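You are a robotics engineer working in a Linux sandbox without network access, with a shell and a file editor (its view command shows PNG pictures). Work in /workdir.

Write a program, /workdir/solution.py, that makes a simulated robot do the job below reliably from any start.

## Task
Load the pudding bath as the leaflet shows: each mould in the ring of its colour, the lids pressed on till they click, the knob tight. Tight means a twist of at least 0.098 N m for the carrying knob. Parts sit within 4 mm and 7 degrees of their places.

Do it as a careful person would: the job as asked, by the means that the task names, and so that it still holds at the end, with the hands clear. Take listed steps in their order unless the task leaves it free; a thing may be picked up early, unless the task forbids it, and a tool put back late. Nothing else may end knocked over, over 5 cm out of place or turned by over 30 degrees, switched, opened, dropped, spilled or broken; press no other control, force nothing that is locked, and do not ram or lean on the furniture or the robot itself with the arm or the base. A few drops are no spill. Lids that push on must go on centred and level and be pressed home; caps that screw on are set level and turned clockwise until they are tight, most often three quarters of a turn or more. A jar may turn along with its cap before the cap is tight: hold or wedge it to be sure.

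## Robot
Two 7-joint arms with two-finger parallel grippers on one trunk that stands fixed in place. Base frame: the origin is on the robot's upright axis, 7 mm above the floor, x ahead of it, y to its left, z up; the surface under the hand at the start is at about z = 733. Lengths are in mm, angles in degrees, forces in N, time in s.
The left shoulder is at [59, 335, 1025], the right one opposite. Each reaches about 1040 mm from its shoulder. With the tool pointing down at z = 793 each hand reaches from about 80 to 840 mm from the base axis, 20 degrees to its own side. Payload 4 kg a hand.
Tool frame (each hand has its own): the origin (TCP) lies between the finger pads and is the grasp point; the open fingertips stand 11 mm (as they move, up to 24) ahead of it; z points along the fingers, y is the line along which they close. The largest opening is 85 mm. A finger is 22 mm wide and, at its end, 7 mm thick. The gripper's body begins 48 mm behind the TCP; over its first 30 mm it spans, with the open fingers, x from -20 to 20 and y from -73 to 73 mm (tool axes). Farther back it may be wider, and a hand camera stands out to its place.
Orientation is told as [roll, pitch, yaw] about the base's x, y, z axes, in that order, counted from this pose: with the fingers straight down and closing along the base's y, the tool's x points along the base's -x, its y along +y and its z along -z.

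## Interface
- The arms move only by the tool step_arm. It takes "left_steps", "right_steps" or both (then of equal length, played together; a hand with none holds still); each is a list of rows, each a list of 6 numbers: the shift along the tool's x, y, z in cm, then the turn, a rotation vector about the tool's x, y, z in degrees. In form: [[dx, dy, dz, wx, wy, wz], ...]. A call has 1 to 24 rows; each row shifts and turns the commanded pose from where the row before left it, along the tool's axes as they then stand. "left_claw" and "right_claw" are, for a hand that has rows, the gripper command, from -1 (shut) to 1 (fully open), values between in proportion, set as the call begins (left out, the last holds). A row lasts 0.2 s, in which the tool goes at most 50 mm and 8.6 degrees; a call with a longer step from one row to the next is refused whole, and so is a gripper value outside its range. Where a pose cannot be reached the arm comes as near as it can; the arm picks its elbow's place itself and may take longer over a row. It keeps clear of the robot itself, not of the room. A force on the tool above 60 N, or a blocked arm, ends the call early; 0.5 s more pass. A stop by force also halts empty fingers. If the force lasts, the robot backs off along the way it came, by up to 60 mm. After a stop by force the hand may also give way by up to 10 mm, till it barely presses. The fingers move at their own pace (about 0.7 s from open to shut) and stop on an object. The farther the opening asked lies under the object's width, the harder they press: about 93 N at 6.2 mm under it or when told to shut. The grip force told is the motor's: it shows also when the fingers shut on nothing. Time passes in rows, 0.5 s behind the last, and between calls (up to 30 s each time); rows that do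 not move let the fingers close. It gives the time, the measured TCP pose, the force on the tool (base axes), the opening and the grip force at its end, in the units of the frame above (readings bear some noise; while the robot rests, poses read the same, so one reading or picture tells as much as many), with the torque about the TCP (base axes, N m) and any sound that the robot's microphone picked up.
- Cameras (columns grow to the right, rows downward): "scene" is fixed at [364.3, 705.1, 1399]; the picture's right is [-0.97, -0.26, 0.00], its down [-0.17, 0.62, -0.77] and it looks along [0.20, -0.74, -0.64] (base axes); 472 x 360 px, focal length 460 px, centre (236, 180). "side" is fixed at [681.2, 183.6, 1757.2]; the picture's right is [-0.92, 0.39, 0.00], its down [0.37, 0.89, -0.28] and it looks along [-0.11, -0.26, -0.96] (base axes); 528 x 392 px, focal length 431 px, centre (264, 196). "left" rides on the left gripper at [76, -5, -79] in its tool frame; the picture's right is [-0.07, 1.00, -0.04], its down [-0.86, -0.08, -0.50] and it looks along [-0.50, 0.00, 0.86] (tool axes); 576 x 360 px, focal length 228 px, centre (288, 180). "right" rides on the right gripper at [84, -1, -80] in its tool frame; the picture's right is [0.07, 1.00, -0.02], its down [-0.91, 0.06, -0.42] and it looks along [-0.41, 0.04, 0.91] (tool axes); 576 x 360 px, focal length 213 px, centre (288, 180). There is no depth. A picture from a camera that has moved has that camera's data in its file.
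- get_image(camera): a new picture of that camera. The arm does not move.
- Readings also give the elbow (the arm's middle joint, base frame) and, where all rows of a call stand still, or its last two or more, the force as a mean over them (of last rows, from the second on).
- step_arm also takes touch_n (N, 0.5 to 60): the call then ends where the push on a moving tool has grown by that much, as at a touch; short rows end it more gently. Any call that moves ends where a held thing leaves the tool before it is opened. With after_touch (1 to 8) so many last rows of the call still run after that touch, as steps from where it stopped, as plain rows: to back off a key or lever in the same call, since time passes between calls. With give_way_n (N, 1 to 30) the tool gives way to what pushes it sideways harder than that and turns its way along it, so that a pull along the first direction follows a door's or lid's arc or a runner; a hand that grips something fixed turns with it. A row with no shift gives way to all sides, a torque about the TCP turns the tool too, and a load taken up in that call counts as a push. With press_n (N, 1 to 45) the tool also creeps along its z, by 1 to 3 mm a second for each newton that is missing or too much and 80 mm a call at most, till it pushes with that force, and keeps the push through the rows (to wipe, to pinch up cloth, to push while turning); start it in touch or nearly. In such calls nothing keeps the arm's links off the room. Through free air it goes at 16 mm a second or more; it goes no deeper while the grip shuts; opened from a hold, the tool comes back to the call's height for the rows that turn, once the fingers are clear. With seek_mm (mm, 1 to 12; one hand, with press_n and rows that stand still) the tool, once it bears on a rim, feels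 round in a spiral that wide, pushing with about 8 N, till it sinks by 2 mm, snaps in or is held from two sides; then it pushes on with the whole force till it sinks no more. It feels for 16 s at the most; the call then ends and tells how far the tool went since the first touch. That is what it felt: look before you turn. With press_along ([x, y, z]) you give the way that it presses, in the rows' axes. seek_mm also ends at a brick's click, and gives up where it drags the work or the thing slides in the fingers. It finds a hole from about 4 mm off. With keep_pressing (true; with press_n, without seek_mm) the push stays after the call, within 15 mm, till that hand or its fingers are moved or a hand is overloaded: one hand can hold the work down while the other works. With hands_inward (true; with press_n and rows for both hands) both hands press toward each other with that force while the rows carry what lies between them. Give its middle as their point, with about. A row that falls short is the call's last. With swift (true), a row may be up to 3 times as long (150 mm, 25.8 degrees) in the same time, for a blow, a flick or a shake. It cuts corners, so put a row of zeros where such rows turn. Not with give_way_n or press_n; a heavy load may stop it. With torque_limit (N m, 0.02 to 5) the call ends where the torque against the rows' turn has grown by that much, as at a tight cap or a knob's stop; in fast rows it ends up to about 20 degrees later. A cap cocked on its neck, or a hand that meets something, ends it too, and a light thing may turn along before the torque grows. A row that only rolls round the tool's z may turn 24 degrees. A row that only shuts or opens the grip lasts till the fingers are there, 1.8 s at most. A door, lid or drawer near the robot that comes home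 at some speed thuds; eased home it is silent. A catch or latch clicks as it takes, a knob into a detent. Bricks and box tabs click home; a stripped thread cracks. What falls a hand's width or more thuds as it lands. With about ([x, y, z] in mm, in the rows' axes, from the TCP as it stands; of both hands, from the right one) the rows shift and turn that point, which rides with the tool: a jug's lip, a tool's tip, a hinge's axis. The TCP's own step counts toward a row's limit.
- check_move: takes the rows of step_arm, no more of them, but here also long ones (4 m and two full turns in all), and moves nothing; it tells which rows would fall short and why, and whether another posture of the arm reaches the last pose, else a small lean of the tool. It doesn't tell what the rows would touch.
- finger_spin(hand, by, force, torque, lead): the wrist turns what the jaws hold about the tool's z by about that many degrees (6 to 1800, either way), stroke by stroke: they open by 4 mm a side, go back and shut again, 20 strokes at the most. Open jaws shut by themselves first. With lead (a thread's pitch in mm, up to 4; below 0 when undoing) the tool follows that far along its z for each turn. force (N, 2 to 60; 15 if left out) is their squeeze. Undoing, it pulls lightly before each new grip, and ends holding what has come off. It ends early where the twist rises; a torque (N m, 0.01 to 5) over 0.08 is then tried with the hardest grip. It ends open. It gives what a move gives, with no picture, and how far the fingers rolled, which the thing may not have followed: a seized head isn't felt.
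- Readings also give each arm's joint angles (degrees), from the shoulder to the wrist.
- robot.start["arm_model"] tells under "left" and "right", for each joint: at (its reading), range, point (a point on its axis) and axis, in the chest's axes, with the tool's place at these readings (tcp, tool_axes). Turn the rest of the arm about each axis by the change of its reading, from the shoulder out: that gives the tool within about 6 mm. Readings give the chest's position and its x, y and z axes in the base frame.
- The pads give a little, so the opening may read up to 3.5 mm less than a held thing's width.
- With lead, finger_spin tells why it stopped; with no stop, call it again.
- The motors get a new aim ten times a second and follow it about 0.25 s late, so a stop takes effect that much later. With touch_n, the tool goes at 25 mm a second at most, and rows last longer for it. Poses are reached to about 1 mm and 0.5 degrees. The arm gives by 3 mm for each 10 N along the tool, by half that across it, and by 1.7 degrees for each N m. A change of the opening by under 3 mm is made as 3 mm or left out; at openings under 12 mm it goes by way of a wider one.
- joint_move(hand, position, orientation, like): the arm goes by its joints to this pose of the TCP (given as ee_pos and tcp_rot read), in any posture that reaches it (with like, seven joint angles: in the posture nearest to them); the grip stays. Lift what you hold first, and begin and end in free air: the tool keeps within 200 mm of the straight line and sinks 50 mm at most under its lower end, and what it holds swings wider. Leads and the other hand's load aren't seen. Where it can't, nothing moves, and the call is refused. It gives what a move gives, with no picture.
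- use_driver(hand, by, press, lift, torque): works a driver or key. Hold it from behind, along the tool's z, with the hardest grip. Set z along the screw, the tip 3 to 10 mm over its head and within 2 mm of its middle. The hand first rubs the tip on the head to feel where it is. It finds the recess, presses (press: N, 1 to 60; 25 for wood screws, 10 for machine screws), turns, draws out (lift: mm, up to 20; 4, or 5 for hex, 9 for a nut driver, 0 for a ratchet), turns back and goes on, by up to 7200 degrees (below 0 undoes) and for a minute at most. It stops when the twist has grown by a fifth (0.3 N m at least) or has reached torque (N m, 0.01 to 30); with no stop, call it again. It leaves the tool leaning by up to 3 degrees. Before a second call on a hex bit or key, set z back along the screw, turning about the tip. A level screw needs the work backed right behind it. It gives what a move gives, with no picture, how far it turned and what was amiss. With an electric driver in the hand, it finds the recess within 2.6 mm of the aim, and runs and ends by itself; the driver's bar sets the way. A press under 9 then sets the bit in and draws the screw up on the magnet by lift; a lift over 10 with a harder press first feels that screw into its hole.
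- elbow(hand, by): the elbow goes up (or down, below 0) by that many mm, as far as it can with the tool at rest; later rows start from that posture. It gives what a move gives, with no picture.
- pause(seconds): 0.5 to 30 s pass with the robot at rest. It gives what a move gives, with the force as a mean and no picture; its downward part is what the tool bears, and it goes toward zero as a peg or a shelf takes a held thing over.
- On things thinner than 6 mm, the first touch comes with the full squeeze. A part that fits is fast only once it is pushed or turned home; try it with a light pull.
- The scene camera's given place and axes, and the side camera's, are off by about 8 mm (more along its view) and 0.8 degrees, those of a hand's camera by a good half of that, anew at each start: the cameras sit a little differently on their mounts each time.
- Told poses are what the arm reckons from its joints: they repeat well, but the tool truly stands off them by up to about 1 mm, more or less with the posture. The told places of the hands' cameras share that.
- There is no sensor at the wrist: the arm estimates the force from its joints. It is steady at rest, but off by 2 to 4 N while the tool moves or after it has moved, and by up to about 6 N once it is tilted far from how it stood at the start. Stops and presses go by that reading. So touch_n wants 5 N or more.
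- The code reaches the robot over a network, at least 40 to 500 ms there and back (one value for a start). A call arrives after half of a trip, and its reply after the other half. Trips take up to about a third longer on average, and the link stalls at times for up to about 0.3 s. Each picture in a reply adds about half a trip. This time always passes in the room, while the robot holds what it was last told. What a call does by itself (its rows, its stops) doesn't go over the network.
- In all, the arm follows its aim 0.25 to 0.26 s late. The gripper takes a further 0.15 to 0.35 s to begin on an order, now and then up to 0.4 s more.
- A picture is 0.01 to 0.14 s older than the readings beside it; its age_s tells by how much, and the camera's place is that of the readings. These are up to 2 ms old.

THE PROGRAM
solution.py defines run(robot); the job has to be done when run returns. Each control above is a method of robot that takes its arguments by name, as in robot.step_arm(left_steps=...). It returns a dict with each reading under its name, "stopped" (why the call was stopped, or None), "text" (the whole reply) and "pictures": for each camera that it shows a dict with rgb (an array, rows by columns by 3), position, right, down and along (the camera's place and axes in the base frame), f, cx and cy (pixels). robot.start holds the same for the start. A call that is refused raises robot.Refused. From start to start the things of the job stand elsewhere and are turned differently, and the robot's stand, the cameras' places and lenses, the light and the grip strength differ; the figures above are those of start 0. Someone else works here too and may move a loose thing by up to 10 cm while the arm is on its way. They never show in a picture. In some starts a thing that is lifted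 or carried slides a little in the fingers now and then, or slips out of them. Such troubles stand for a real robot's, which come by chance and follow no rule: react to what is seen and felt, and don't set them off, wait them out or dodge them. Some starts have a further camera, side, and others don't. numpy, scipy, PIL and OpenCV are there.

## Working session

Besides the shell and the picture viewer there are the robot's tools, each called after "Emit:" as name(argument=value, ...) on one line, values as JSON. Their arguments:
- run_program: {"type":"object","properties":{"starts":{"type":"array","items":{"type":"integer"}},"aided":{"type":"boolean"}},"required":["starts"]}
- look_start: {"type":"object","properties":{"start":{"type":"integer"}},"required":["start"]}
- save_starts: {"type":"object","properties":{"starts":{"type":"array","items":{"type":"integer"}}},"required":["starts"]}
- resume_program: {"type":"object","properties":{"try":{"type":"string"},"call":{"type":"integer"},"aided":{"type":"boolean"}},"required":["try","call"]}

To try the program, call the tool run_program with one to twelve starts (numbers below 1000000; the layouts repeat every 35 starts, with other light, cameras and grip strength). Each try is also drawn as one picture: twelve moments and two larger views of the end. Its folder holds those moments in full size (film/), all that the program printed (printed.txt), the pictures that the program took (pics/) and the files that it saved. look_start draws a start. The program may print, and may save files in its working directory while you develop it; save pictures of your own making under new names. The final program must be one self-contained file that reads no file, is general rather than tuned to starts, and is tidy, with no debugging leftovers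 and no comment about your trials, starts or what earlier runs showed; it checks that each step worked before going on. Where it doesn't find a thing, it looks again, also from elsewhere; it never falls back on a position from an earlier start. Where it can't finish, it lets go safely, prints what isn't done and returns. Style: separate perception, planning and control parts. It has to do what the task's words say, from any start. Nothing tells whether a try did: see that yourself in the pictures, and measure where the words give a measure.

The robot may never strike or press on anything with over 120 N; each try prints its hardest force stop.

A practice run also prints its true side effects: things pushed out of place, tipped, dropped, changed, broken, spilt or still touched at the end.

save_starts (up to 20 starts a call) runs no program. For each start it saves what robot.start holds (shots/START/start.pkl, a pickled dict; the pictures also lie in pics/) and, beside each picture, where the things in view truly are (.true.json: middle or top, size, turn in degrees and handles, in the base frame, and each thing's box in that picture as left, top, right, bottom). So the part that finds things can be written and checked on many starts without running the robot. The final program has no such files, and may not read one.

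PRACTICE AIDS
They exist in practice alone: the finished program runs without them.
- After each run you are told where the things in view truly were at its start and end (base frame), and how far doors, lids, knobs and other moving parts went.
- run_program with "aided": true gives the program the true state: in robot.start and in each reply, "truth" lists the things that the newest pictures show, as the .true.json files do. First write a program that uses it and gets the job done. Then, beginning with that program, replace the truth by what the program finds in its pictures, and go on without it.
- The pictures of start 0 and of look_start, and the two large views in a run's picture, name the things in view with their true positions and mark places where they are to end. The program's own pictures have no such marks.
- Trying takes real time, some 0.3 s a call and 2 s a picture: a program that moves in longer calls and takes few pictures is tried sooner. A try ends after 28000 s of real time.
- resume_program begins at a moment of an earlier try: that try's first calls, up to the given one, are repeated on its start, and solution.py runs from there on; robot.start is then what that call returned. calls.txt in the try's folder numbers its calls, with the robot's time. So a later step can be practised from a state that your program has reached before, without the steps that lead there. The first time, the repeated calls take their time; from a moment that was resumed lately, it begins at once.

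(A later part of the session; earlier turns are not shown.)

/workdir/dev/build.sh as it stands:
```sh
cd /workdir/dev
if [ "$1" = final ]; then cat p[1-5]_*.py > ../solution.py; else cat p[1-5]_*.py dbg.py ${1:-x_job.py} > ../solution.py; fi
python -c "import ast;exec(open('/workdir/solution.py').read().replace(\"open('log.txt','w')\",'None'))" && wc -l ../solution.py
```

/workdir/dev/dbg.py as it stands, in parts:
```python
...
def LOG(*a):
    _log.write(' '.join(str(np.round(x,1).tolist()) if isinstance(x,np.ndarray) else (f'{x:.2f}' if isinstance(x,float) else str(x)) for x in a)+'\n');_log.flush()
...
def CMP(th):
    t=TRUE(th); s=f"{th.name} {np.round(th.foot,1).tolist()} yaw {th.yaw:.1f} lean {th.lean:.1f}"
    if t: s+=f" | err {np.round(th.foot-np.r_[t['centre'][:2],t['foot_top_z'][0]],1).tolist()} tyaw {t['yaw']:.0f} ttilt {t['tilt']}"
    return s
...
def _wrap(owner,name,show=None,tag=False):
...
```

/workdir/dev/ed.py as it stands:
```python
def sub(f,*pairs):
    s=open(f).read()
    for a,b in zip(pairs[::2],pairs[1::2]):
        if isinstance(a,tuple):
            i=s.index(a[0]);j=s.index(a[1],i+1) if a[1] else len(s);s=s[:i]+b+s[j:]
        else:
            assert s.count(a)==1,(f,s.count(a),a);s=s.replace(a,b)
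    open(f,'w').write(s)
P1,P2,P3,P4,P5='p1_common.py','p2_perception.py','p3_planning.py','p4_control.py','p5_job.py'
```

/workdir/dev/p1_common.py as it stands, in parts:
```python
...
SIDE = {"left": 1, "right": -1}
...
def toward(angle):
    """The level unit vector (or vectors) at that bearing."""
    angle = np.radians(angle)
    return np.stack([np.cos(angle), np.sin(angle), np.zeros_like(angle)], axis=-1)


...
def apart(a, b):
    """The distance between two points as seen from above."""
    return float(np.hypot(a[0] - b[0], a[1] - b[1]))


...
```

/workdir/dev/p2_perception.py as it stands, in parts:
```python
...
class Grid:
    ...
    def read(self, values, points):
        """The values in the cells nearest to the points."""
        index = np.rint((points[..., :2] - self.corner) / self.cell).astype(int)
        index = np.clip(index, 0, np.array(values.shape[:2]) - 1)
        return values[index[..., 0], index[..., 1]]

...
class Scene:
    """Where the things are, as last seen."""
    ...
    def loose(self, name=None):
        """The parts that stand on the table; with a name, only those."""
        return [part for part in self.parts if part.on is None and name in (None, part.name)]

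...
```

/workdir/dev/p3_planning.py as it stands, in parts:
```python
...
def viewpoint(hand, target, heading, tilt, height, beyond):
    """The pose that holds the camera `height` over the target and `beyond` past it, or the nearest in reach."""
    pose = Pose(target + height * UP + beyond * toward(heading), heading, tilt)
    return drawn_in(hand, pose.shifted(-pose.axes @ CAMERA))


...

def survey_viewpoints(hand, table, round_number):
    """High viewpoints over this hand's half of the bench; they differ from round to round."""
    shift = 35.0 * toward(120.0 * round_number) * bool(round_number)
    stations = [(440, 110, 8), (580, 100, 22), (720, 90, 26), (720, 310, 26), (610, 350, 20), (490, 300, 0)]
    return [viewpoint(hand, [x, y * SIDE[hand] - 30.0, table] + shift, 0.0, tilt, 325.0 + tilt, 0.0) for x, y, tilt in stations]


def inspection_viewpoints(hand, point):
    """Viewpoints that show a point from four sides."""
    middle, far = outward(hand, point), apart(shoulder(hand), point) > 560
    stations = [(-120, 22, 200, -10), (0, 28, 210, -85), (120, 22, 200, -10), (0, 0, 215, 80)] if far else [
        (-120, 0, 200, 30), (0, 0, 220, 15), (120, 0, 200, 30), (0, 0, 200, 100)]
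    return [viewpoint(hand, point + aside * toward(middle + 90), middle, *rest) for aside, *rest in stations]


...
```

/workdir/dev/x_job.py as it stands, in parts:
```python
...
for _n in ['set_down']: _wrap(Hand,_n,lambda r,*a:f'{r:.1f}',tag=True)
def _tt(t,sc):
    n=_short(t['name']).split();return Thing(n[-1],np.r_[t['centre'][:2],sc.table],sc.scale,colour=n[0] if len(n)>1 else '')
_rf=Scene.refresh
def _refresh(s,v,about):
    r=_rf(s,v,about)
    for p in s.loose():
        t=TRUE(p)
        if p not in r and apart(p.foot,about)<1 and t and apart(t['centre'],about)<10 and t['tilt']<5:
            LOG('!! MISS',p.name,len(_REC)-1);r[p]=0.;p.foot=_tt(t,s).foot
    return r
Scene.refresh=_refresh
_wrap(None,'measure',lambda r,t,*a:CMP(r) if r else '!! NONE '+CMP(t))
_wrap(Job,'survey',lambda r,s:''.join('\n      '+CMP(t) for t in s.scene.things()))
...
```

```bash
cd /workdir/dev && python - <<'E'
from ed import *
sub(P3,('def survey_viewpoints','def inspection_viewpoints'),'''def survey_viewpoints(hand, table, round_number):
    """High viewpoints over this hand's half of the bench; they differ from round to round."""
    shift = 20.0 * toward(120.0 * round_number + 90) * bool(round_number)
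    stations = [(480, 160, 10), (480, 40, 10), (640, 100, 28), (640, 160, 28), (640, 280, 28), (640, 400, 28), (600, 220, 0), (480, 220, 0)]
    return [viewpoint(hand, [x, y * SIDE[hand] - 30.0, table] + shift, 0.0, tilt, 350.0, 0.0) for x, y, tilt in stations]


''')
s=open('x_job.py').read()
i=s.index('def _tt(');j=s.index("_wrap(None,'measure',")
s=s[:i]+'''_rf=Scene.refresh
def _refresh(s,v,about):
    r=_rf(s,v,about)
    for p in s.loose():
        if p not in r and apart(p.foot,about)<1: LOG('!! MISS',CMP(p),len(_REC)-1)
    return r
Scene.refresh=_refresh
'''+s[j:]
open('x_job.py','w').write(s)
E
sh build.sh; cat t8.py t18.py lib.py ev.py; ls ../runs | tail -30
```

```text
1892 ../solution.py
import os;os.environ['OMP_NUM_THREADS']='1';os.environ['OPENBLAS_NUM_THREADS']='1'
from lib import *
from collections import defaultdict,Counter
def one(run):
    S=[];bad=[];miss=[];R=load(run);eyes,s=eyes_of(run);n=0
    for i,r in enumerate(R):
        near='approach' in r['tag']
        if not(near or (r['tag'].endswith('survey') and (i<8 or i>15))): continue
        n+=not near
        if n>24 and not near: continue
        v=rough(r,eyes) if i<8 else rv(r,eyes);T=v.eye.table
        things=[tthing(t,s) for t in r['truth'] if short(t['name']).split()[-1] in CONES]
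        parts=[p for p in things if p.kind in FACE and p.foot[2]<T+4]
        F=[(a,th) for k in FACE for a,th in find_round(v,k,T,s,Grid())]
        for a,th in F:
            if not any(p.name==th.name and apart(p.foot,th.foot)<20 for p in parts) and clearance(th.foot[None],[p for p in things if p.kind=='pan'])>5: bad.append(overlay(v,th,(110,110),20,text=f'{th.name[:6]} {a:.2f}',marks=False))
        for p in parts:
            rr,z=FACE[p.kind];pts=p.at(circle(rr+4,z))
            if not np.isfinite(v.colours(pts)).all() or v.hidden(pts,[q for q in things if q is not p]).mean()>.1: continue
            ob=np.degrees(np.arctan2(apart(v.origin,p.foot),v.origin[2]-p.foot[2]-z))
            a=[(a,apart(p.foot,th.foot)) for a,th in F if th.name==p.name and apart(p.foot,th.foot)<20]
            if ob<45:
                S.append(((p.name,'near' if np.linalg.norm(v.origin-p.foot)<220 else 'far'),a[0] if a else (0,np.nan)))
                if not a:
                    q,ag=fit(p,[v],SLIDE,(),(4.,2.5));why=f"{ag:.2f}"+('' if stands_out(v,q) else ' S')+(' C' if p.colour and mould_colour(v,q)!=p.colour else '')+('' if looks_like(p.kind,v.colours(p.at(circle(.6*rr,z)))).mean()>.85 else ' L')
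                    miss.append(overlay(v,q,(110,110),14,text=f'{run[9:]}.{i} {why}',marks=False))
    return S,bad,miss
S=defaultdict(list);bad=[];miss=[]
for s,b,m in pmap(one,runs(*sys.argv[1:])):
    bad+=b;miss+=m
    for k,a in s:S[k].append(a)
for k in sorted(S): a=np.array(S[k]);print(*k,len(a),np.mean(a[:,0]>0).round(2),np.percentile(a[:,0],[5,25,50]).round(2),np.nanpercentile(a[:,1],[50,100]).round(1))
print(len(bad),len(miss));save(bad[:23]+[np.zeros((110,110,3),np.uint8)]+miss[:36],12,'a.png')
from lib import *
def why(v,t,T,s):
    th=tthing(t,s);th.foot[2]=T;th.axes=np.eye(3);kind=th.kind;col=th.colour
    if not v.shows(th.at(FACE[kind][1]*UP)): return '-'
    f=[(round(a,2),x.colour) for a,x in find_round(v,kind,T,s,Grid.about(th.foot,60.)) if apart(x.foot,th.foot)<20]
    if f: return str(f)
    if kind=='mould':
        th.colour='';th=fit(align(th,v),[v],SLIDE,(),(4.,))[0];c=mould_colour(v,th);th.colour=col
    else: th=align(th,v);c=''
    th,ag=fit(th,[v],SLIDE,(),(4.,2.5));face=colours_about(v,th,(5,10,15))
    return f'MISS like {looks_like(kind,face).mean():.2f} {np.median(face,0).round(2)} col {c} ag {ag:.2f} so {stands_out(v,th)}'
if __name__=='__main__':
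  for run,n,idx in (('020_start9','yellow mould',[*range(6,12),*range(36,43)]),('020_start7','red mould',[30])):
    eyes,s=eyes_of(run);R=load(run)
    for i in idx:
        r=R[i];t=[t for t in r['truth'] if short(t['name'])==n]
        if t: print(run,i,r['tag'][:8],why((rough if i<12 else rv)(r,eyes),t[0],eyes[r['hand']].table,s))
import os;os.environ["OMP_NUM_THREADS"]="1";os.environ["OPENBLAS_NUM_THREADS"]="1"
import os,pickle,json,glob,sys,time,re
D=os.path.dirname(os.path.abspath(__file__))
for f in sorted(glob.glob(D+'/p[1-5]_*.py')): exec(compile(open(f).read(),f,'exec'))
IDS=list(range(20))+[35,36,37,38,44,49,52,70,87,105]
def truth(i):
    d={}
    for f in glob.glob(f'/workdir/shots/{i}/pics/*.true.json'):
        for t in json.load(open(f))['things']: d[(t['name'],tuple(t['centre']))]=t
    return list(d.values())
def rmat(rpy): return Rotation.from_euler('xyz',rpy,degrees=True).as_matrix()@np.diag([-1.,1,-1])
def mkview(eye,h,pic,rd):
    v=View(eye,pic,np.array(rd[h+'_ee_pos']),rmat(rd[h+'_tcp_rot']),rd[h+'_finger_gap']);v.raw=pic['rgb'];return v
def short(n):
    return {'black iron pan':'pan','mould rack':'rack','mould lid':'lid','carrying knob':'knob'}.get(n,n.replace(' pudding mould',' mould'))
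def nearest(tr,th):
    c=[t for t in tr if short(t['name'])==th.name]
    return min(c,key=lambda t:apart(t['centre'],th.foot)) if c else None
def save(ims,cols,fn):
    ims=list(ims)
    while len(ims)%cols: ims.append(ims[0]*0)
    cv2.imwrite(fn,np.vstack([np.hstack(ims[i:i+cols]) for i in range(0,len(ims),cols)])[...,::-1])
def overlay(v,th,size=(300,300),pad=10,reach=2.5,others=(),text='',marks=True,edges=None):
    edges=edges or contours
    uv=np.concatenate([v.project(th.at(c[0])) for c in edges(th,v)])
    lo=np.maximum(uv.min(0)-pad,0);hi=np.minimum(uv.max(0)+pad,[576,360]);Z=min(size[0]/(hi-lo)[0],size[1]/(hi-lo)[1])
    im=cv2.warpAffine(np.nan_to_num(v.rgb,nan=.1),np.array([[Z,0,-lo[0]*Z],[0,Z,-lo[1]*Z]]),size,flags=cv2.INTER_CUBIC)
    im=np.clip(im*150,0,255).astype(np.uint8)
    if marks:
        for q in (uv-lo)*Z: cv2.circle(im,tuple(np.rint(q).astype(int)),1,(255,0,255),-1)
        for q in (Trace(v,th,reach,others,edges).pixels-lo)*Z: cv2.circle(im,tuple(np.rint(q).astype(int)),1,(0,255,255),-1)
    cv2.putText(im,text,(2,10),0,.36,(255,255,0));return im
def load(run):
    R=pickle.load(open(glob.glob(f'/workdir/runs/{run}/rec.pkl')[0],'rb'))
    for r in R: r['pic']['rgb']=cv2.imdecode(r['png'],1)
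    return R
def rv(r,eyes): return mkview(eyes[r['hand']],r['hand'],r['pic'],r['rd'])
def alltruth(R):
    d={}
    for r in R:
        for t in r['truth'] or []: d[(t['name'],tuple(t['centre']))]=t
    return list(d.values())
def tthing(t,sc):
    n=short(t['name']).split()
    return Thing(n[-1],np.r_[t['centre'][:2],t['foot_top_z'][0]],sc,turned(t['yaw']*UP),n[0] if len(n)>1 else '')
def surveyed(pat='01[12]_*'):
    cal=pickle.load(open('/workdir/dev/cal2.pkl','rb'))
    for run,(h,off,foot,yaw,s) in cal.items():
        R=load(run);tr=alltruth(R);eyes={k:Eye() for k in SIDE};vs=[rv(r,eyes) for r in R];eyes[h].offset=off
        yield run,R,tr,vs,Thing('rack',foot,s,turned(yaw*UP))
def eyes_of(run):
    eyes={k:Eye() for k in SIDE};h=None;s=None
    for l in open(f'/workdir/runs/{run}/log.txt'):
        m=re.search(r' pic \d+ (\w+)',l)
        if m:h=m[1]
        if '= calibrate' in l and not eyes[h].calibrated:
            z=float(re.search(r'rack \[.*?, .*?, (.*?)\]',l)[1]);first=s is None;s=float(re.search(r' s (\S+)',l)[1])
            eyes[h]=Eye(np.array(l[l.rindex('[')+1:l.rindex(']')].split(),float),z-(0 if first or z<T+3 else PAN_FLOOR*s),True);T=eyes[h].table
    for e in eyes.values():
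        if not e.calibrated: e.table=T
    return eyes,s
def jobs(*pats):
    for pat in pats:
        for d in sorted(glob.glob('/workdir/runs/'+pat)):
            run=os.path.basename(d);eyes,s=eyes_of(run);yield run,load(run),eyes,s
def rough(r,eyes):
    e=eyes[r['hand']];c=e.calibrated;e.calibrated=False;v=rv(r,eyes);e.calibrated=c;return v
def pmap(f,items):
    import multiprocessing as mp
    cv2.setNumThreads(1)
    with mp.get_context('fork').Pool(2) as p: return p.map(f,items,1)
def runs(*pats): return [os.path.basename(d) for pat in pats for d in sorted(glob.glob('/workdir/runs/'+pat))]
from lib import *
for run in runs(*sys.argv[1:]):
    R=pickle.load(open(f'/workdir/runs/{run}/rec.pkl','rb'));tr=R[-1]['truth'] or [];d={short(t['name']):t for t in tr}
    L=open(f'/workdir/runs/{run}/log.txt').read().split('\n');o=[]
    for i,l in enumerate(L):
        if l.startswith('   #'): n=l.split()[0]
        if '!!' in l: o.append(n+' '+re.sub(r'.*!! (TROUBLE \w+ )?','',l)[:60])
        if m:=re.search(r"heard: ([^']*)",l):
            if m[1]!='snap': o.append(n+' '+m[0])
        if m:=re.search(r'measure_held (.*?) \[.*?err (\[.*?\]) tyaw \S+ ttilt (\d+) SEEN.*lean (\S+) . err (\[.*?\])',l):
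            if np.linalg.norm(eval(m[2]))>2.8 or int(m[3])>1 or np.linalg.norm(eval(m[5]))>3: o.append(f'{n} SLID {m[1]} {m[2]} t{m[3]} seen t{m[4]} {m[5]}'.replace(', ',','))
        if 'refresh' in l and (b:={k:v for k,v in eval(l[l.index('{'):]).items() if v>20}): o.append(f'{n} MOVED {b}')
    print(run,' | '.join(o))
013_start0
014_start0
014_start1
014_start2
014_start3
015_start1
016_start1
017_start0
017_start1
017_start2
017_start3
017_start4
017_start5
017_start6
017_start7
018_start0
018_start14
018_start2
018_start4
018_start5
018_start9
019_start1
019_start14
019_start3
019_start6
019_start9
020_start14
020_start4
020_start7
020_start9
```

Emit:
run_program(starts=[43,44,45,46,47,48,49,50,51,52,53,54], aided=true)

```text
start 43: the program ran to its end; ended at 753 s after 424 calls; force stops 0; side effects: none; picture: runs/021_start43/film.png
truly, at the start (base frame, mm): black iron pan middle [661.0, -6.0, 761.0], turned -84.0 degrees; mould rack middle [755.0, 4.0, 788.0], turned -83.0 degrees; red pudding mould middle [535.0, -6.0, 766.0], turned -100.0 degrees; yellow pudding mould middle [417.0, 62.0, 766.0], turned 147.0 degrees; green pudding mould middle [442.0, -151.0, 766.0], turned 42.0 degrees; blue pudding mould middle [631.0, 263.0, 766.0], turned 170.0 degrees; mould lid middle [517.0, 128.0, 755.0], turned -132.0 degrees; mould lid middle [553.0, -99.0, 755.0], turned 10.0 degrees; mould lid middle [656.0, -237.0, 755.0], turned -66.0 degrees; mould lid middle [445.0, -18.0, 755.0], turned 74.0 degrees; carrying knob middle [767.0, 277.0, 755.0], turned 29.0 degrees; lime pick middle [640.0, -382.0, 775.0], turned -78.0 degrees; lime pick middle [693.0, -371.0, 775.0], turned -78.0 degrees; tasting spoon middle [651.0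, -434.0, 788.0], turned -78.0 degrees; lime pick middle [745.0, -360.0, 775.0], turned -78.0 degrees; tasting spoon middle [704.0, -423.0, 788.0], turned -78.0 degrees
truly, at the end (base frame, mm): black iron pan middle [661.0, -6.0, 761.0], turned -84.0 degrees; mould rack middle [662.0, -7.0, 793.0], turned -85.0 degrees; red pudding mould middle [651.0, 102.0, 778.0], turned -85.0 degrees; yellow pudding mould middle [657.0, 39.0, 778.0], turned 148.0 degrees; green pudding mould middle [665.0, -54.0, 778.0], turned 70.0 degrees; blue pudding mould middle [673.0, -116.0, 778.0], turned 139.0 degrees; mould lid middle [651.0, 102.0, 808.0], turned -129.0 degrees; mould lid middle [657.0, 39.0, 808.0], turned 14.0 degrees; mould lid middle [665.0, -54.0, 808.0], turned -32.0 degrees; mould lid middle [673.0, -116.0, 808.0], turned 53.0 degrees; carrying knob middle [662.0, -7.0, 840.0], turned 89.0 degrees; orange pudding pot middle [490.0, -572.0, 766.0], turned -73.0 degrees; lime pick middle [640.0, -382.0, 775.0], turned -78.0 degrees; tasting spoon middle [651.0, -434.0, 788.0], turned -78.0 degrees; pink pudding pot middle [539.0, -624.0, 766.0], turned -94.0 degrees; lime pick middle [693.0, -371.0, 775.0], turned -78.0 degrees
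The pudding bath is loaded.
calls 424 pics 74 cpu 35

start 44: the program ran to its end; ended at 729 s after 399 calls; force stops 0; side effects: none; picture: runs/021_start44/film.png
truly, at the start (base frame, mm): black iron pan middle [622.0, -50.0, 751.0], turned -83.0 degrees; mould rack middle [732.0, 10.0, 781.0], turned 92.0 degrees; red pudding mould middle [445.0, -17.0, 756.0], turned 155.0 degrees; yellow pudding mould middle [347.0, -297.0, 756.0], turned 169.0 degrees; green pudding mould middle [447.0, 204.0, 756.0], turned -5.0 degrees; blue pudding mould middle [346.0, -6.0, 756.0], turned 84.0 degrees; mould lid middle [446.0, 98.0, 744.0], turned -144.0 degrees; mould lid middle [587.0, 226.0, 744.0], turned -56.0 degrees; mould lid middle [499.0, -195.0, 744.0], turned 178.0 degrees; mould lid middle [561.0, -315.0, 744.0], turned 176.0 degrees; carrying knob middle [855.0, -357.0, 744.0], turned 85.0 degrees; lime pick middle [558.0, -401.0, 763.0], turned -87.0 degrees; lime pick middle [613.0, -399.0, 763.0], turned -87.0 degrees; tasting spoon middle [561.0, -456.0, 776.0], turned -87.0 degrees; tasting spoon middle [615.0, -453.0, 776.0], turned -87.0 degrees; lime pick middle [665.0, -398.0, 763.0], turned -87.0 degrees
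truly, at the end (base frame, mm): black iron pan middle [622.0, -50.0, 751.0], turned -83.0 degrees; mould rack middle [620.0, -50.0, 787.0], turned -85.0 degrees; red pudding mould middle [608.0, 73.0, 770.0], turned 169.0 degrees; yellow pudding mould middle [616.0, 3.0, 770.0], turned -148.0 degrees; green pudding mould middle [626.0, -101.0, 770.0], turned -9.0 degrees; blue pudding mould middle [633.0, -173.0, 770.0], turned 89.0 degrees; mould lid middle [616.0, 3.0, 803.0], turned -144.0 degrees; mould lid middle [608.0, 73.0, 803.0], turned -73.0 degrees; mould lid middle [626.0, -101.0, 803.0], turned -149.0 degrees; mould lid middle [633.0, -173.0, 803.0], turned -172.0 degrees; carrying knob middle [620.0, -50.0, 840.0], turned -101.0 degrees; lime pick middle [558.0, -401.0, 763.0], turned -87.0 degrees; tasting spoon middle [561.0, -456.0, 776.0], turned -87.0 degrees; lime pick middle [613.0, -399.0, 763.0], turned -87.0 degrees; tasting spoon middle [615.0, -453.0, 776.0], turned -87.0 degrees; spoon caddy middle [614.0, -425.0, 739.0], turned -87.0 degrees
The pudding bath is loaded.
calls 399 pics 75 cpu 42

start 45: the program ran to its end; ended at 821 s after 386 calls; force stops 0; side effects: none; picture: runs/021_start45/film.png
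truly, at the start (base frame, mm): black iron pan middle [647.0, -66.0, 754.0], turned -84.0 degrees; mould rack middle [785.0, -73.0, 783.0], turned -95.0 degrees; red pudding mould middle [553.0, -49.0, 759.0], turned -30.0 degrees; yellow pudding mould middle [434.0, -79.0, 759.0], turned 130.0 degrees; green pudding mould middle [591.0, 181.0, 759.0], turned 9.0 degrees; blue pudding mould middle [756.0, -347.0, 759.0], turned 174.0 degrees; mould lid middle [461.0, 70.0, 747.0], turned 74.0 degrees; mould lid middle [745.0, 142.0, 747.0], turned -17.0 degrees; mould lid middle [543.0, -174.0, 747.0], turned 37.0 degrees; mould lid middle [654.0, -331.0, 747.0], turned -128.0 degrees; carrying knob middle [548.0, -238.0, 748.0], turned -36.0 degrees; lime pick middle [552.0, -421.0, 769.0], turned -95.0 degrees; lime pick middle [609.0, -426.0, 769.0], turned -95.0 degrees; tasting spoon middle [548.0, -474.0, 782.0], turned -95.0 degrees; tasting spoon middle [605.0, -479.0, 782.0], turned -95.0 degrees; lime pick middle [665.0, -431.0, 769.0], turned -95.0 degrees
truly, at the end (base frame, mm): black iron pan middle [647.0, -66.0, 754.0], turned -84.0 degrees; mould rack middle [646.0, -67.0, 789.0], turned -85.0 degrees; red pudding mould middle [635.0, 52.0, 772.0], turned -28.0 degrees; yellow pudding mould middle [641.0, -16.0, 772.0], turned 140.0 degrees; green pudding mould middle [651.0, -116.0, 772.0], turned -33.0 degrees; blue pudding mould middle [658.0, -184.0, 772.0], turned 137.0 degrees; mould lid middle [658.0, -184.0, 804.0], turned 42.0 degrees; mould lid middle [635.0, 52.0, 804.0], turned -19.0 degrees; mould lid middle [641.0, -16.0, 804.0], turned 66.0 degrees; mould lid middle [651.0, -116.0, 804.0], turned -79.0 degrees; carrying knob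 middle [646.0, -67.0, 839.0], turned 103.0 degrees; lime pick middle [552.0, -421.0, 769.0], turned -95.0 degrees; tasting spoon middle [548.0, -474.0, 782.0], turned -95.0 degrees; lime pick middle [609.0, -426.0, 769.0], turned -95.0 degrees; tasting spoon middle [605.0, -479.0, 782.0], turned -95.0 degrees; orange pudding pot middle [454.0, -593.0, 760.0], turned -55.0 degrees
The pudding bath is loaded.
calls 386 pics 76 cpu 41

start 46: the program ran to its end; ended at 761 s after 408 calls; force stops 0; side effects: none; picture: runs/021_start46/film.png
truly, at the start (base frame, mm): black iron pan middle [670.0, -38.0, 754.0], turned -84.0 degrees; mould rack middle [774.0, -3.0, 782.0], turned -88.0 degrees; red pudding mould middle [482.0, -183.0, 759.0], turned 42.0 degrees; yellow pudding mould middle [408.0, -265.0, 759.0], turned -68.0 degrees; green pudding mould middle [530.0, 207.0, 759.0], turned 105.0 degrees; blue pudding mould middle [435.0, 86.0, 759.0], turned -157.0 degrees; mould lid middle [440.0, -52.0, 747.0], turned -132.0 degrees; mould lid middle [621.0, 223.0, 747.0], turned 61.0 degrees; mould lid middle [556.0, -274.0, 747.0], turned -106.0 degrees; mould lid middle [779.0, -284.0, 747.0], turned -91.0 degrees; carrying knob middle [549.0, 65.0, 747.0], turned 62.0 degrees; lime pick middle [632.0, -386.0, 767.0], turned -55.0 degrees; lime pick middle [587.0, -418.0, 767.0], turned -55.0 degrees; lime pick middle [676.0, -356.0, 767.0], turned -55.0 degrees; tasting spoon middle [663.0, -431.0, 780.0], turned -55.0 degrees; tasting spoon middle [618.0, -462.0, 780.0], turned -55.0 degrees
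truly, at the end (base frame, mm): black iron pan middle [670.0, -38.0, 754.0], turned -84.0 degrees; mould rack middle [669.0, -38.0, 788.0], turned -84.0 degrees; red pudding mould middle [657.0, 78.0, 771.0], turned 72.0 degrees; yellow pudding mould middle [664.0, 11.0, 771.0], turned -31.0 degrees; green pudding mould middle [674.0, -86.0, 771.0], turned 109.0 degrees; blue pudding mould middle [682.0, -153.0, 771.0], turned -159.0 degrees; mould lid middle [664.0, 10.0, 803.0], turned -119.0 degrees; mould lid middle [657.0, 78.0, 803.0], turned 52.0 degrees; mould lid middle [682.0, -153.0, 803.0], turned -96.0 degrees; mould lid middle [674.0, -86.0, 803.0], turned -51.0 degrees; carrying knob middle [669.0, -38.0, 837.0], turned 41.0 degrees; lime pick middle [587.0, -418.0, 767.0], turned -55.0 degrees; tasting spoon middle [618.0, -462.0, 780.0], turned -55.0 degrees; lime pick middle [632.0, -386.0, 767.0], turned -55.0 degrees; tasting spoon middle [663.0, -431.0, 780.0], turned -55.0 degrees; orange pudding pot middle [568.0, -584.0, 760.0], turned -94.0 degrees
The pudding bath is loaded.
calls 408 pics 75 cpu 37

start 47: the program ran to its end; ended at 938 s after 439 calls; force stops 0; side effects: none; picture: runs/021_start47/film.png
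truly, at the start (base frame, mm): black iron pan middle [686.0, -21.0, 757.0], turned -95.0 degrees; mould rack middle [807.0, -80.0, 784.0], turned -96.0 degrees; red pudding mould middle [481.0, 19.0, 762.0], turned -143.0 degrees; yellow pudding mould middle [754.0, -317.0, 762.0], turned -163.0 degrees; green pudding mould middle [545.0, 86.0, 762.0], turned -112.0 degrees; blue pudding mould middle [786.0, 142.0, 762.0], turned 55.0 degrees; mould lid middle [558.0, 209.0, 750.0], turned 142.0 degrees; mould lid middle [531.0, -164.0, 750.0], turned 23.0 degrees; mould lid middle [423.0, -155.0, 750.0], turned -63.0 degrees; mould lid middle [613.0, -336.0, 750.0], turned 172.0 degrees; carrying knob middle [763.0, 204.0, 751.0], turned -88.0 degrees; lime pick middle [539.0, -449.0, 772.0], turned -78.0 degrees; lime pick middle [598.0, -436.0, 772.0], turned -78.0 degrees; lime pick middle [652.0, -424.0, 772.0], turned -78.0 degrees; tasting spoon middle [552.0, -500.0, 785.0], turned -78.0 degrees; tasting spoon middle [607.0, -488.0, 785.0], turned -78.0 degrees
truly, at the end (base frame, mm): black iron pan middle [686.0, -21.0, 757.0], turned -95.0 degrees; mould rack middle [686.0, -21.0, 790.0], turned -96.0 degrees; red pudding mould middle [696.0, 92.0, 774.0], turned -128.0 degrees; yellow pudding mould middle [691.0, 27.0, 774.0], turned -155.0 degrees; green pudding mould middle [681.0, -68.0, 774.0], turned -111.0 degrees; blue pudding mould middle [677.0, -133.0, 774.0], turned 11.0 degrees; mould lid middle [696.0, 92.0, 804.0], turned 134.0 degrees; mould lid middle [691.0, 27.0, 804.0], turned 23.0 degrees; mould lid middle [681.0, -68.0, 804.0], turned -48.0 degrees; mould lid middle [677.0, -133.0, 804.0], turned -170.0 degrees; carrying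 knob middle [686.0, -21.0, 837.0], turned -3.0 degrees; lime pick middle [539.0, -449.0, 772.0], turned -78.0 degrees; tasting spoon middle [552.0, -500.0, 785.0], turned -78.0 degrees; orange pudding pot middle [461.0, -595.0, 762.0], turned -123.0 degrees; spoon caddy middle [601.0, -460.0, 747.0], turned -78.0 degrees; lime pick middle [652.0, -424.0, 772.0], turned -78.0 degrees
The pudding bath is loaded.
calls 439 pics 75 cpu 40

start 48: the program ran to its end; ended at 805 s after 453 calls; force stops 0; side effects: none; picture: runs/021_start48/film.png
truly, at the start (base frame, mm): black iron pan middle [575.0, 53.0, 755.0], turned -93.0 degrees; mould rack middle [697.0, -20.0, 784.0], turned 84.0 degrees; red pudding mould middle [453.0, 197.0, 760.0], turned -32.0 degrees; yellow pudding mould middle [395.0, 317.0, 760.0], turned -174.0 degrees; green pudding mould middle [456.0, 110.0, 760.0], turned 141.0 degrees; blue pudding mould middle [682.0, -238.0, 760.0], turned 116.0 degrees; mould lid middle [600.0, 279.0, 747.0], turned 105.0 degrees; mould lid middle [589.0, -197.0, 747.0], turned -83.0 degrees; mould lid middle [515.0, -258.0, 747.0], turned 87.0 degrees; mould lid middle [394.0, -139.0, 747.0], turned -108.0 degrees; carrying knob middle [705.0, 187.0, 748.0], turned -39.0 degrees; lime pick middle [535.0, -346.0, 768.0], turned -88.0 degrees; lime pick middle [587.0, -347.0, 768.0], turned -88.0 degrees; lime pick middle [643.0, -345.0, 768.0], turned -88.0 degrees; tasting spoon middle [535.0, -400.0, 781.0], turned -88.0 degrees; tasting spoon middle [590.0, -398.0, 781.0], turned -88.0 degrees
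truly, at the end (base frame, mm): black iron pan middle [575.0, 53.0, 755.0], turned -93.0 degrees; mould rack middle [574.0, 53.0, 790.0], turned -93.0 degrees; red pudding mould middle [581.0, 175.0, 773.0], turned -33.0 degrees; yellow pudding mould middle [578.0, 104.0, 773.0], turned 174.0 degrees; green pudding mould middle [571.0, 2.0, 773.0], turned 127.0 degrees; blue pudding mould middle [569.0, -67.0, 773.0], turned 94.0 degrees; mould lid middle [581.0, 175.0, 806.0], turned 141.0 degrees; mould lid middle [571.0, 2.0, 806.0], turned -55.0 degrees; mould lid middle [569.0, -67.0, 806.0], turned 104.0 degrees; mould lid middle [578.0, 104.0, 806.0], turned -99.0 degrees; carrying knob middle [574.0, 53.0, 841.0], turned -84.0 degrees; tasting spoon middle [535.0, -400.0, 781.0], turned -88.0 degrees; lime pick middle [535.0, -346.0, 768.0], turned -88.0 degrees; tasting spoon middle [590.0, -398.0, 781.0], turned -88.0 degrees; lime pick middle [587.0, -347.0, 768.0], turned -88.0 degrees; spoon caddy middle [589.0, -370.0, 744.0], turned -88.0 degrees
Mishap: the views of the rack do not agree.
The pudding bath is loaded.
calls 453 pics 98 cpu 46

start 49: the program ran to its end; ended at 1079 s after 594 calls; force stops 0; side effects: none; picture: runs/021_start49/film.png
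truly, at the start (base frame, mm): black iron pan middle [727.0, 64.0, 766.0], turned -85.0 degrees; mould rack middle [835.0, 43.0, 795.0], turned -87.0 degrees; red pudding mould middle [605.0, -51.0, 771.0], turned -79.0 degrees; yellow pudding mould middle [841.0, 251.0, 771.0], turned 138.0 degrees; green pudding mould middle [631.0, 17.0, 771.0], turned -97.0 degrees; blue pudding mould middle [588.0, 100.0, 771.0], turned 120.0 degrees; mould lid middle [559.0, 219.0, 759.0], turned 148.0 degrees; mould lid middle [736.0, 350.0, 759.0], turned -36.0 degrees; mould lid middle [514.0, -78.0, 759.0], turned -11.0 degrees; mould lid middle [612.0, -191.0, 759.0], turned -45.0 degrees; carrying knob middle [756.0, -202.0, 760.0], turned -147.0 degrees; lime pick middle [620.0, -285.0, 779.0], turned -96.0 degrees; tasting spoon middle [617.0, -335.0, 791.0], turned -96.0 degrees; lime pick middle [677.0, -291.0, 779.0], turned -96.0 degrees; tasting spoon middle [670.0, -341.0, 791.0], turned -96.0 degrees; spoon caddy middle [673.0, -313.0, 755.0], turned -96.0 degrees
truly, at the end (base frame, mm): black iron pan middle [727.0, 64.0, 766.0], turned -86.0 degrees; mould rack middle [727.0, 65.0, 801.0], turned -87.0 degrees; red pudding mould middle [718.0, 186.0, 784.0], turned -29.0 degrees; yellow pudding mould middle [724.0, 115.0, 784.0], turned 105.0 degrees; green pudding mould middle [731.0, 14.0, 784.0], turned -126.0 degrees; blue pudding mould middle [735.0, -56.0, 784.0], turned 132.0 degrees; mould lid middle [718.0, 186.0, 817.0], turned 146.0 degrees; mould lid middle [724.0, 115.0, 817.0], turned -67.0 degrees; mould lid middle [730.0, 14.0, 817.0], turned -16.0 degrees; mould lid middle [735.0, -56.0, 817.0], turned 1.0 degrees; carrying knob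 middle [727.0, 65.0, 852.0], turned -155.0 degrees; orange pudding pot middle [555.0, -465.0, 772.0], turned -107.0 degrees; pink pudding pot middle [538.0, -548.0, 772.0], turned -45.0 degrees; tasting spoon middle [617.0, -335.0, 791.0], turned -96.0 degrees; lime pick middle [620.0, -285.0, 779.0], turned -96.0 degrees; tasting spoon middle [670.0, -341.0, 791.0], turned -96.0 degrees
Mishap: the views of the rack do not agree.
Mishap: no yellow mould is to be seen.
Mishap: no yellow mould is to be seen.
Mishap: no yellow mould is to be seen.
Mishap: no yellow mould is to be seen.
The pudding bath is loaded.
calls 594 pics 166 cpu 74

start 50: the program ran to its end; ended at 795 s after 440 calls; force stops 0; side effects: none; picture: runs/021_start50/film.png
truly, at the start (base frame, mm): black iron pan middle [714.0, -75.0, 760.0], turned -97.0 degrees; mould rack middle [833.0, -100.0, 789.0], turned -95.0 degrees; red pudding mould middle [586.0, 206.0, 765.0], turned -148.0 degrees; yellow pudding mould middle [707.0, -337.0, 765.0], turned -2.0 degrees; green pudding mould middle [486.0, -165.0, 765.0], turned -20.0 degrees; blue pudding mould middle [576.0, -158.0, 765.0], turned -6.0 degrees; mould lid middle [507.0, 3.0, 752.0], turned -114.0 degrees; mould lid middle [541.0, -226.0, 752.0], turned 104.0 degrees; mould lid middle [805.0, -373.0, 752.0], turned -96.0 degrees; mould lid middle [583.0, -361.0, 752.0], turned -53.0 degrees; carrying knob middle [735.0, 180.0, 753.0], turned -92.0 degrees; lime pick middle [546.0, -451.0, 772.0], turned -77.0 degrees; lime pick middle [600.0, -438.0, 772.0], turned -76.0 degrees; lime pick middle [652.0, -426.0, 772.0], turned -77.0 degrees
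truly, at the end (base frame, mm): black iron pan middle [714.0, -75.0, 760.0], turned -97.0 degrees; mould rack middle [714.0, -75.0, 795.0], turned -97.0 degrees; red pudding mould middle [729.0, 45.0, 778.0], turned -158.0 degrees; yellow pudding mould middle [722.0, -24.0, 778.0], turned 112.0 degrees; green pudding mould middle [708.0, -126.0, 778.0], turned -7.0 degrees; blue pudding mould middle [700.0, -195.0, 778.0], turned 7.0 degrees; mould lid middle [729.0, 45.0, 811.0], turned -101.0 degrees; mould lid middle [722.0, -24.0, 811.0], turned 140.0 degrees; mould lid middle [708.0, -126.0, 811.0], turned -66.0 degrees; mould lid middle [700.0, -195.0, 811.0], turned -58.0 degrees; carrying knob middle [714.0, -75.0, 846.0], turned -89.0 degrees; lime pick middle [546.0, -451.0, 772.0], turned -77.0 degrees; tasting spoon middle [559.0, -504.0, 785.0], turned -77.0 degrees; lime pick middle [600.0, -438.0, 772.0], turned -76.0 degrees; tasting spoon middle [612.0, -491.0, 785.0], turned -77.0 degrees; orange pudding pot middle [486.0, -609.0, 764.0], turned -69.0 degrees
The pudding bath is loaded.
calls 440 pics 75 cpu 39

start 51: the program ran to its end; ended at 737 s after 397 calls; force stops 0; side effects: none; picture: runs/021_start51/film.png
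truly, at the start (base frame, mm): black iron pan middle [629.0, 59.0, 753.0], turned -83.0 degrees; mould rack middle [745.0, 84.0, 780.0], turned -89.0 degrees; red pudding mould middle [479.0, -146.0, 758.0], turned -109.0 degrees; yellow pudding mould middle [520.0, 35.0, 758.0], turned 22.0 degrees; green pudding mould middle [414.0, 254.0, 758.0], turned 73.0 degrees; blue pudding mould middle [669.0, 266.0, 758.0], turned -2.0 degrees; mould lid middle [568.0, 265.0, 747.0], turned 41.0 degrees; mould lid middle [553.0, -131.0, 747.0], turned -87.0 degrees; mould lid middle [484.0, -236.0, 747.0], turned 152.0 degrees; mould lid middle [687.0, -179.0, 747.0], turned 101.0 degrees; carrying knob middle [487.0, 164.0, 747.0], turned -140.0 degrees; lime pick middle [603.0, -273.0, 768.0], turned -91.0 degrees; lime pick middle [658.0, -274.0, 768.0], turned -91.0 degrees; tasting spoon middle [602.0, -327.0, 781.0], turned -91.0 degrees; tasting spoon middle [656.0, -328.0, 781.0], turned -91.0 degrees; lime pick middle [711.0, -275.0, 768.0], turned -91.0 degrees
truly, at the end (base frame, mm): black iron pan middle [629.0, 59.0, 753.0], turned -84.0 degrees; mould rack middle [629.0, 58.0, 786.0], turned -85.0 degrees; red pudding mould middle [617.0, 169.0, 770.0], turned -80.0 degrees; yellow pudding mould middle [626.0, 105.0, 770.0], turned 11.0 degrees; green pudding mould middle [633.0, 12.0, 770.0], turned 44.0 degrees; blue pudding mould middle [640.0, -53.0, 770.0], turned -31.0 degrees; mould lid middle [617.0, 169.0, 800.0], turned 30.0 degrees; mould lid middle [626.0, 105.0, 800.0], turned -89.0 degrees; mould lid middle [640.0, -53.0, 800.0], turned 151.0 degrees; mould lid middle [633.0, 12.0, 800.0], turned 146.0 degrees; carrying knob middle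 [629.0, 58.0, 833.0], turned -24.0 degrees; tasting spoon middle [602.0, -327.0, 781.0], turned -91.0 degrees; orange pudding pot middle [545.0, -560.0, 761.0], turned -93.0 degrees; lime pick middle [603.0, -273.0, 768.0], turned -91.0 degrees; tasting spoon middle [656.0, -328.0, 781.0], turned -91.0 degrees; lime pick middle [658.0, -274.0, 768.0], turned -91.0 degrees
The pudding bath is loaded.
calls 397 pics 75 cpu 42

start 52: the program ran to its end; ended at 792 s after 444 calls; force stops 0; side effects: none; picture: runs/021_start52/film.png
truly, at the start (base frame, mm): black iron pan middle [625.0, 45.0, 759.0], turned 101.0 degrees; mould rack middle [770.0, 35.0, 785.0], turned 93.0 degrees; red pudding mould middle [513.0, -99.0, 763.0], turned 70.0 degrees; yellow pudding mould middle [534.0, 32.0, 763.0], turned 111.0 degrees; green pudding mould middle [443.0, -146.0, 763.0], turned 33.0 degrees; blue pudding mould middle [796.0, -180.0, 763.0], turned -28.0 degrees; mould lid middle [378.0, 91.0, 752.0], turned -28.0 degrees; mould lid middle [491.0, 209.0, 752.0], turned -127.0 degrees; mould lid middle [689.0, -269.0, 752.0], turned 42.0 degrees; mould lid middle [820.0, -290.0, 752.0], turned -138.0 degrees; carrying knob middle [434.0, -303.0, 753.0], turned 34.0 degrees; lime pick middle [660.0, -431.0, 773.0], turned -80.0 degrees; lime pick middle [714.0, -421.0, 773.0], turned -80.0 degrees; tasting spoon middle [671.0, -480.0, 786.0], turned -80.0 degrees; tasting spoon middle [724.0, -470.0, 786.0], turned -80.0 degrees; lime pick middle [767.0, -412.0, 773.0], turned -80.0 degrees
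truly, at the end (base frame, mm): black iron pan middle [626.0, 45.0, 759.0], turned 100.0 degrees; mould rack middle [626.0, 45.0, 791.0], turned -80.0 degrees; red pudding mould middle [607.0, 153.0, 775.0], turned 92.0 degrees; yellow pudding mould middle [618.0, 92.0, 775.0], turned 108.0 degrees; green pudding mould middle [634.0, 0.0, 775.0], turned 66.0 degrees; blue pudding mould middle [646.0, -65.0, 775.0], turned -26.0 degrees; mould lid middle [618.0, 92.0, 806.0], turned -27.0 degrees; mould lid middle [607.0, 153.0, 805.0], turned -133.0 degrees; mould lid middle [634.0, 0.0, 805.0], turned 84.0 degrees; mould lid middle [646.0, -65.0, 805.0], turned -117.0 degrees; carrying knob middle [626.0, 45.0, 838.0], turned -64.0 degrees; lime pick middle [660.0, -431.0, 773.0], turned -80.0 degrees; tasting spoon middle [671.0, -480.0, 786.0], turned -80.0 degrees; lime pick middle [714.0, -421.0, 773.0], turned -80.0 degrees; tasting spoon middle [724.0, -470.0, 786.0], turned -80.0 degrees; spoon caddy middle [719.0, -443.0, 749.0], turned -80.0 degrees
Mishap: the views of the rack do not agree.
The pudding bath is loaded.
calls 444 pics 99 cpu 45

start 53: the program ran to its end; ended at 1119 s after 579 calls; force stops 0; side effects: none; picture: runs/021_start53/film.png
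truly, at the start (base frame, mm): black iron pan middle [642.0, -66.0, 761.0], turned -93.0 degrees; mould rack middle [765.0, -162.0, 789.0], turned -93.0 degrees; red pudding mould middle [514.0, -255.0, 766.0], turned -169.0 degrees; yellow pudding mould middle [428.0, -25.0, 766.0], turned -15.0 degrees; green pudding mould middle [389.0, -181.0, 766.0], turned 99.0 degrees; blue pudding mould middle [500.0, -119.0, 766.0], turned -123.0 degrees; mould lid middle [465.0, 111.0, 754.0], turned -160.0 degrees; mould lid middle [832.0, -437.0, 754.0], turned -18.0 degrees; mould lid middle [433.0, -363.0, 754.0], turned -94.0 degrees; mould lid middle [660.0, -376.0, 754.0], turned -73.0 degrees; carrying knob middle [561.0, 16.0, 755.0], turned 138.0 degrees; lime pick middle [477.0, -445.0, 775.0], turned -101.0 degrees; lime pick middle [531.0, -456.0, 775.0], turned -101.0 degrees; tasting spoon middle [467.0, -498.0, 788.0], turned -101.0 degrees; lime pick middle [582.0, -468.0, 775.0], turned -101.0 degrees; tasting spoon middle [520.0, -509.0, 788.0], turned -101.0 degrees
truly, at the end (base frame, mm): black iron pan middle [642.0, -66.0, 761.0], turned -94.0 degrees; mould rack middle [642.0, -67.0, 795.0], turned -94.0 degrees; red pudding mould middle [650.0, 48.0, 779.0], turned -146.0 degrees; yellow pudding mould middle [645.0, -18.0, 779.0], turned -13.0 degrees; green pudding mould middle [638.0, -116.0, 779.0], turned 68.0 degrees; blue pudding mould middle [635.0, -182.0, 779.0], turned -110.0 degrees; mould lid middle [650.0, 48.0, 810.0], turned -158.0 degrees; mould lid middle [635.0, -182.0, 810.0], turned -29.0 degrees; mould lid middle [638.0, -116.0, 810.0], turned -50.0 degrees; mould lid middle [645.0, -18.0, 810.0], turned -28.0 degrees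; carrying knob middle [642.0, -67.0, 844.0], turned 25.0 degrees; lime pick middle [477.0, -445.0, 775.0], turned -101.0 degrees; tasting spoon middle [467.0, -498.0, 788.0], turned -101.0 degrees; lime pick middle [531.0, -456.0, 775.0], turned -101.0 degrees; tasting spoon middle [520.0, -509.0, 788.0], turned -101.0 degrees; lime pick middle [582.0, -468.0, 775.0], turned -101.0 degrees
Mishap: the yellow mould slipped out of the fingers.
Mishap: the green mould slipped out of the fingers.
Mishap: the lid slipped out of the fingers.
The pudding bath is loaded.
calls 579 pics 150 cpu 157

start 54: the program ran to its end; ended at 1106 s after 669 calls; force stops 0; side effects: none; picture: runs/021_start54/film.png
truly, at the start (base frame, mm): black iron pan middle [635.0, 24.0, 755.0], turned -92.0 degrees; mould rack middle [746.0, -74.0, 785.0], turned 86.0 degrees; red pudding mould middle [416.0, -174.0, 760.0], turned -78.0 degrees; yellow pudding mould middle [542.0, 5.0, 760.0], turned 134.0 degrees; green pudding mould middle [425.0, 213.0, 760.0], turned 83.0 degrees; blue pudding mould middle [470.0, 36.0, 760.0], turned -12.0 degrees; mould lid middle [687.0, 272.0, 748.0], turned -120.0 degrees; mould lid middle [769.0, 318.0, 748.0], turned 94.0 degrees; mould lid middle [814.0, -317.0, 748.0], turned -14.0 degrees; mould lid middle [569.0, -203.0, 748.0], turned 130.0 degrees; carrying knob middle [485.0, -77.0, 748.0], turned 162.0 degrees; lime pick middle [560.0, -328.0, 769.0], turned -82.0 degrees; lime pick middle [617.0, -320.0, 769.0], turned -82.0 degrees; tasting spoon middle [566.0, -381.0, 783.0], turned -82.0 degrees; lime pick middle [674.0, -312.0, 769.0], turned -82.0 degrees; tasting spoon middle [623.0, -374.0, 783.0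], turned -82.0 degrees
truly, at the end (base frame, mm): black iron pan middle [635.0, 24.0, 755.0], turned -107.0 degrees; mould rack middle [635.0, 25.0, 791.0], turned -109.0 degrees; red pudding mould middle [674.0, 142.0, 774.0], turned -58.0 degrees; yellow pudding mould middle [651.0, 75.0, 774.0], turned 97.0 degrees; green pudding mould middle [617.0, -24.0, 774.0], turned 42.0 degrees; blue pudding mould middle [594.0, -92.0, 774.0], turned -27.0 degrees; mould lid middle [674.0, 142.0, 807.0], turned -149.0 degrees; mould lid middle [651.0, 75.0, 807.0], turned 41.0 degrees; mould lid middle [594.0, -92.0, 809.0], turned -10.0 degrees; mould lid middle [617.0, -24.0, 807.0], turned 138.0 degrees; carrying knob middle [635.0, 25.0, 844.0], turned -99.0 degrees; orange pudding pot middle [493.0, -445.0, 760.0], turned -125.0 degrees; tasting spoon middle [566.0, -381.0, 783.0], turned -82.0 degrees; lime pick middle [560.0, -328.0, 769.0], turned -82.0 degrees; tasting spoon middle [623.0, -374.0, 783.0], turned -82.0 degrees; lime pick middle [617.0, -320.0, 769.0], turned -82.0 degrees
Mishap: the lid is not where it was.
Mishap: the pan is not where it should be.
Mishap: the pan is not where it should be.
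Mishap: the pan is not where it should be.
Mishap: the pan is not where it should be.
Mishap: the pan is not where it should be.
Mishap: the pan is not where it should be.
Mishap: the pan is not where it should be.
Mishap: the pan is not where it should be.
Not done: rack square in the pan.
calls 669 pics 217 cpu 95
```

```bash
cd /workdir/dev && python ev.py '021*' | cut -c1-900; grep -n "tighten_knob" ../runs/021_start54/log.txt | head -3
```

```text
021_start43 
021_start44 #260 SLID lid [0.0,-0.3,-2.0] t0 seen t0.3 [-1.2,-0.1,-4.8]
021_start45 #61 SLID rack [0.9,0.4,3.2] t1 seen t0.5 [0.5,0.1,1.5] | #107 MOVED {'yellow mould': 77.6} | #136 SLID green mould [-1.1,0.1,-2.3] t0 seen t0.3 [-1.0,-0.2,-2.9] | #286 SLID knob [-0.1,0.1,-4.9] t0 seen t0.1 [-0.5,-0.1,-0.9]
021_start46 
021_start47 
021_start48 #50 the views of the rack do not agree
021_start49 #51 the views of the rack do not agree | #155 no yellow mould is to be seen | #191 no yellow mould is to be seen | #227 no yellow mould is to be seen | #263 no yellow mould is to be seen
021_start50 #136 SLID green mould [-0.3,-0.1,5.8] t1 seen t0.5 [-0.1,-0.1,0.5] | #315 SLID knob [-0.8,-1.3,-1.2] t0 seen t0.2 [-1.6,-0.7,-2.5]
021_start51 #295 SLID knob [1.3,-1.3,0.1] t0 seen t0.2 [3.5,-1.5,2.2]
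021_start52 #51 the views of the rack do not agree
021_start53 #112 the yellow mould slipped out of the fingers | #160 MOVED {'yellow mould': 63.5} | #185 the green mould slipped out of the fingers | #275 SLID blue mould [-0.0,-1.5,5.5] t0 seen t0.3 [-0.4,-1.6,-0.2] | #393 the lid slipped out of the fingers
021_start54 #205 MISS lid [769.2, 317.8, 734.0] yaw 0.0 lean 0.0 | err [61.2, | #207 MISS lid [769.2, 317.8, 734.0] yaw 0.0 lean 0.0 | err [87.2, | #207 the lid is not where it was | #416 NONE pan [634.2, 24.5, 734.0] yaw -92.0 lean 0.0 | err [-0.8 | #416 the pan is not where it should be | #452 NONE pan [634.2, 24.5, 734.0] yaw -92.0 lean 0.0 | err [-0.8 | #452 the pan is not where it should be | #488 NONE pan [634.2, 24.5, 734.0] yaw -92.0 lean 0.0 | err [-0.8 | #488 the pan is not where it should be | #524 NONE pan [634.2, 24.5, 734.0] yaw -92.0 lean 0.0 | err [-0.8 | #524 the pan is not where it should be | #560 NONE pan [634.2, 24.5, 734.0] yaw -92.0 lean 0.0 | err [-0.8 | #560 the pan is not where it should be | #596 NONE pan [634.2, 24.5, 734.0] yaw -92.0 lean 0.0 | err [-0.8 | #596 the pan is not where it should be | #632 NONE pan [634.2, 24.5, 734.0] yaw -92.0 lean 0.0 | err [-0
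497:>> tighten_knob
```

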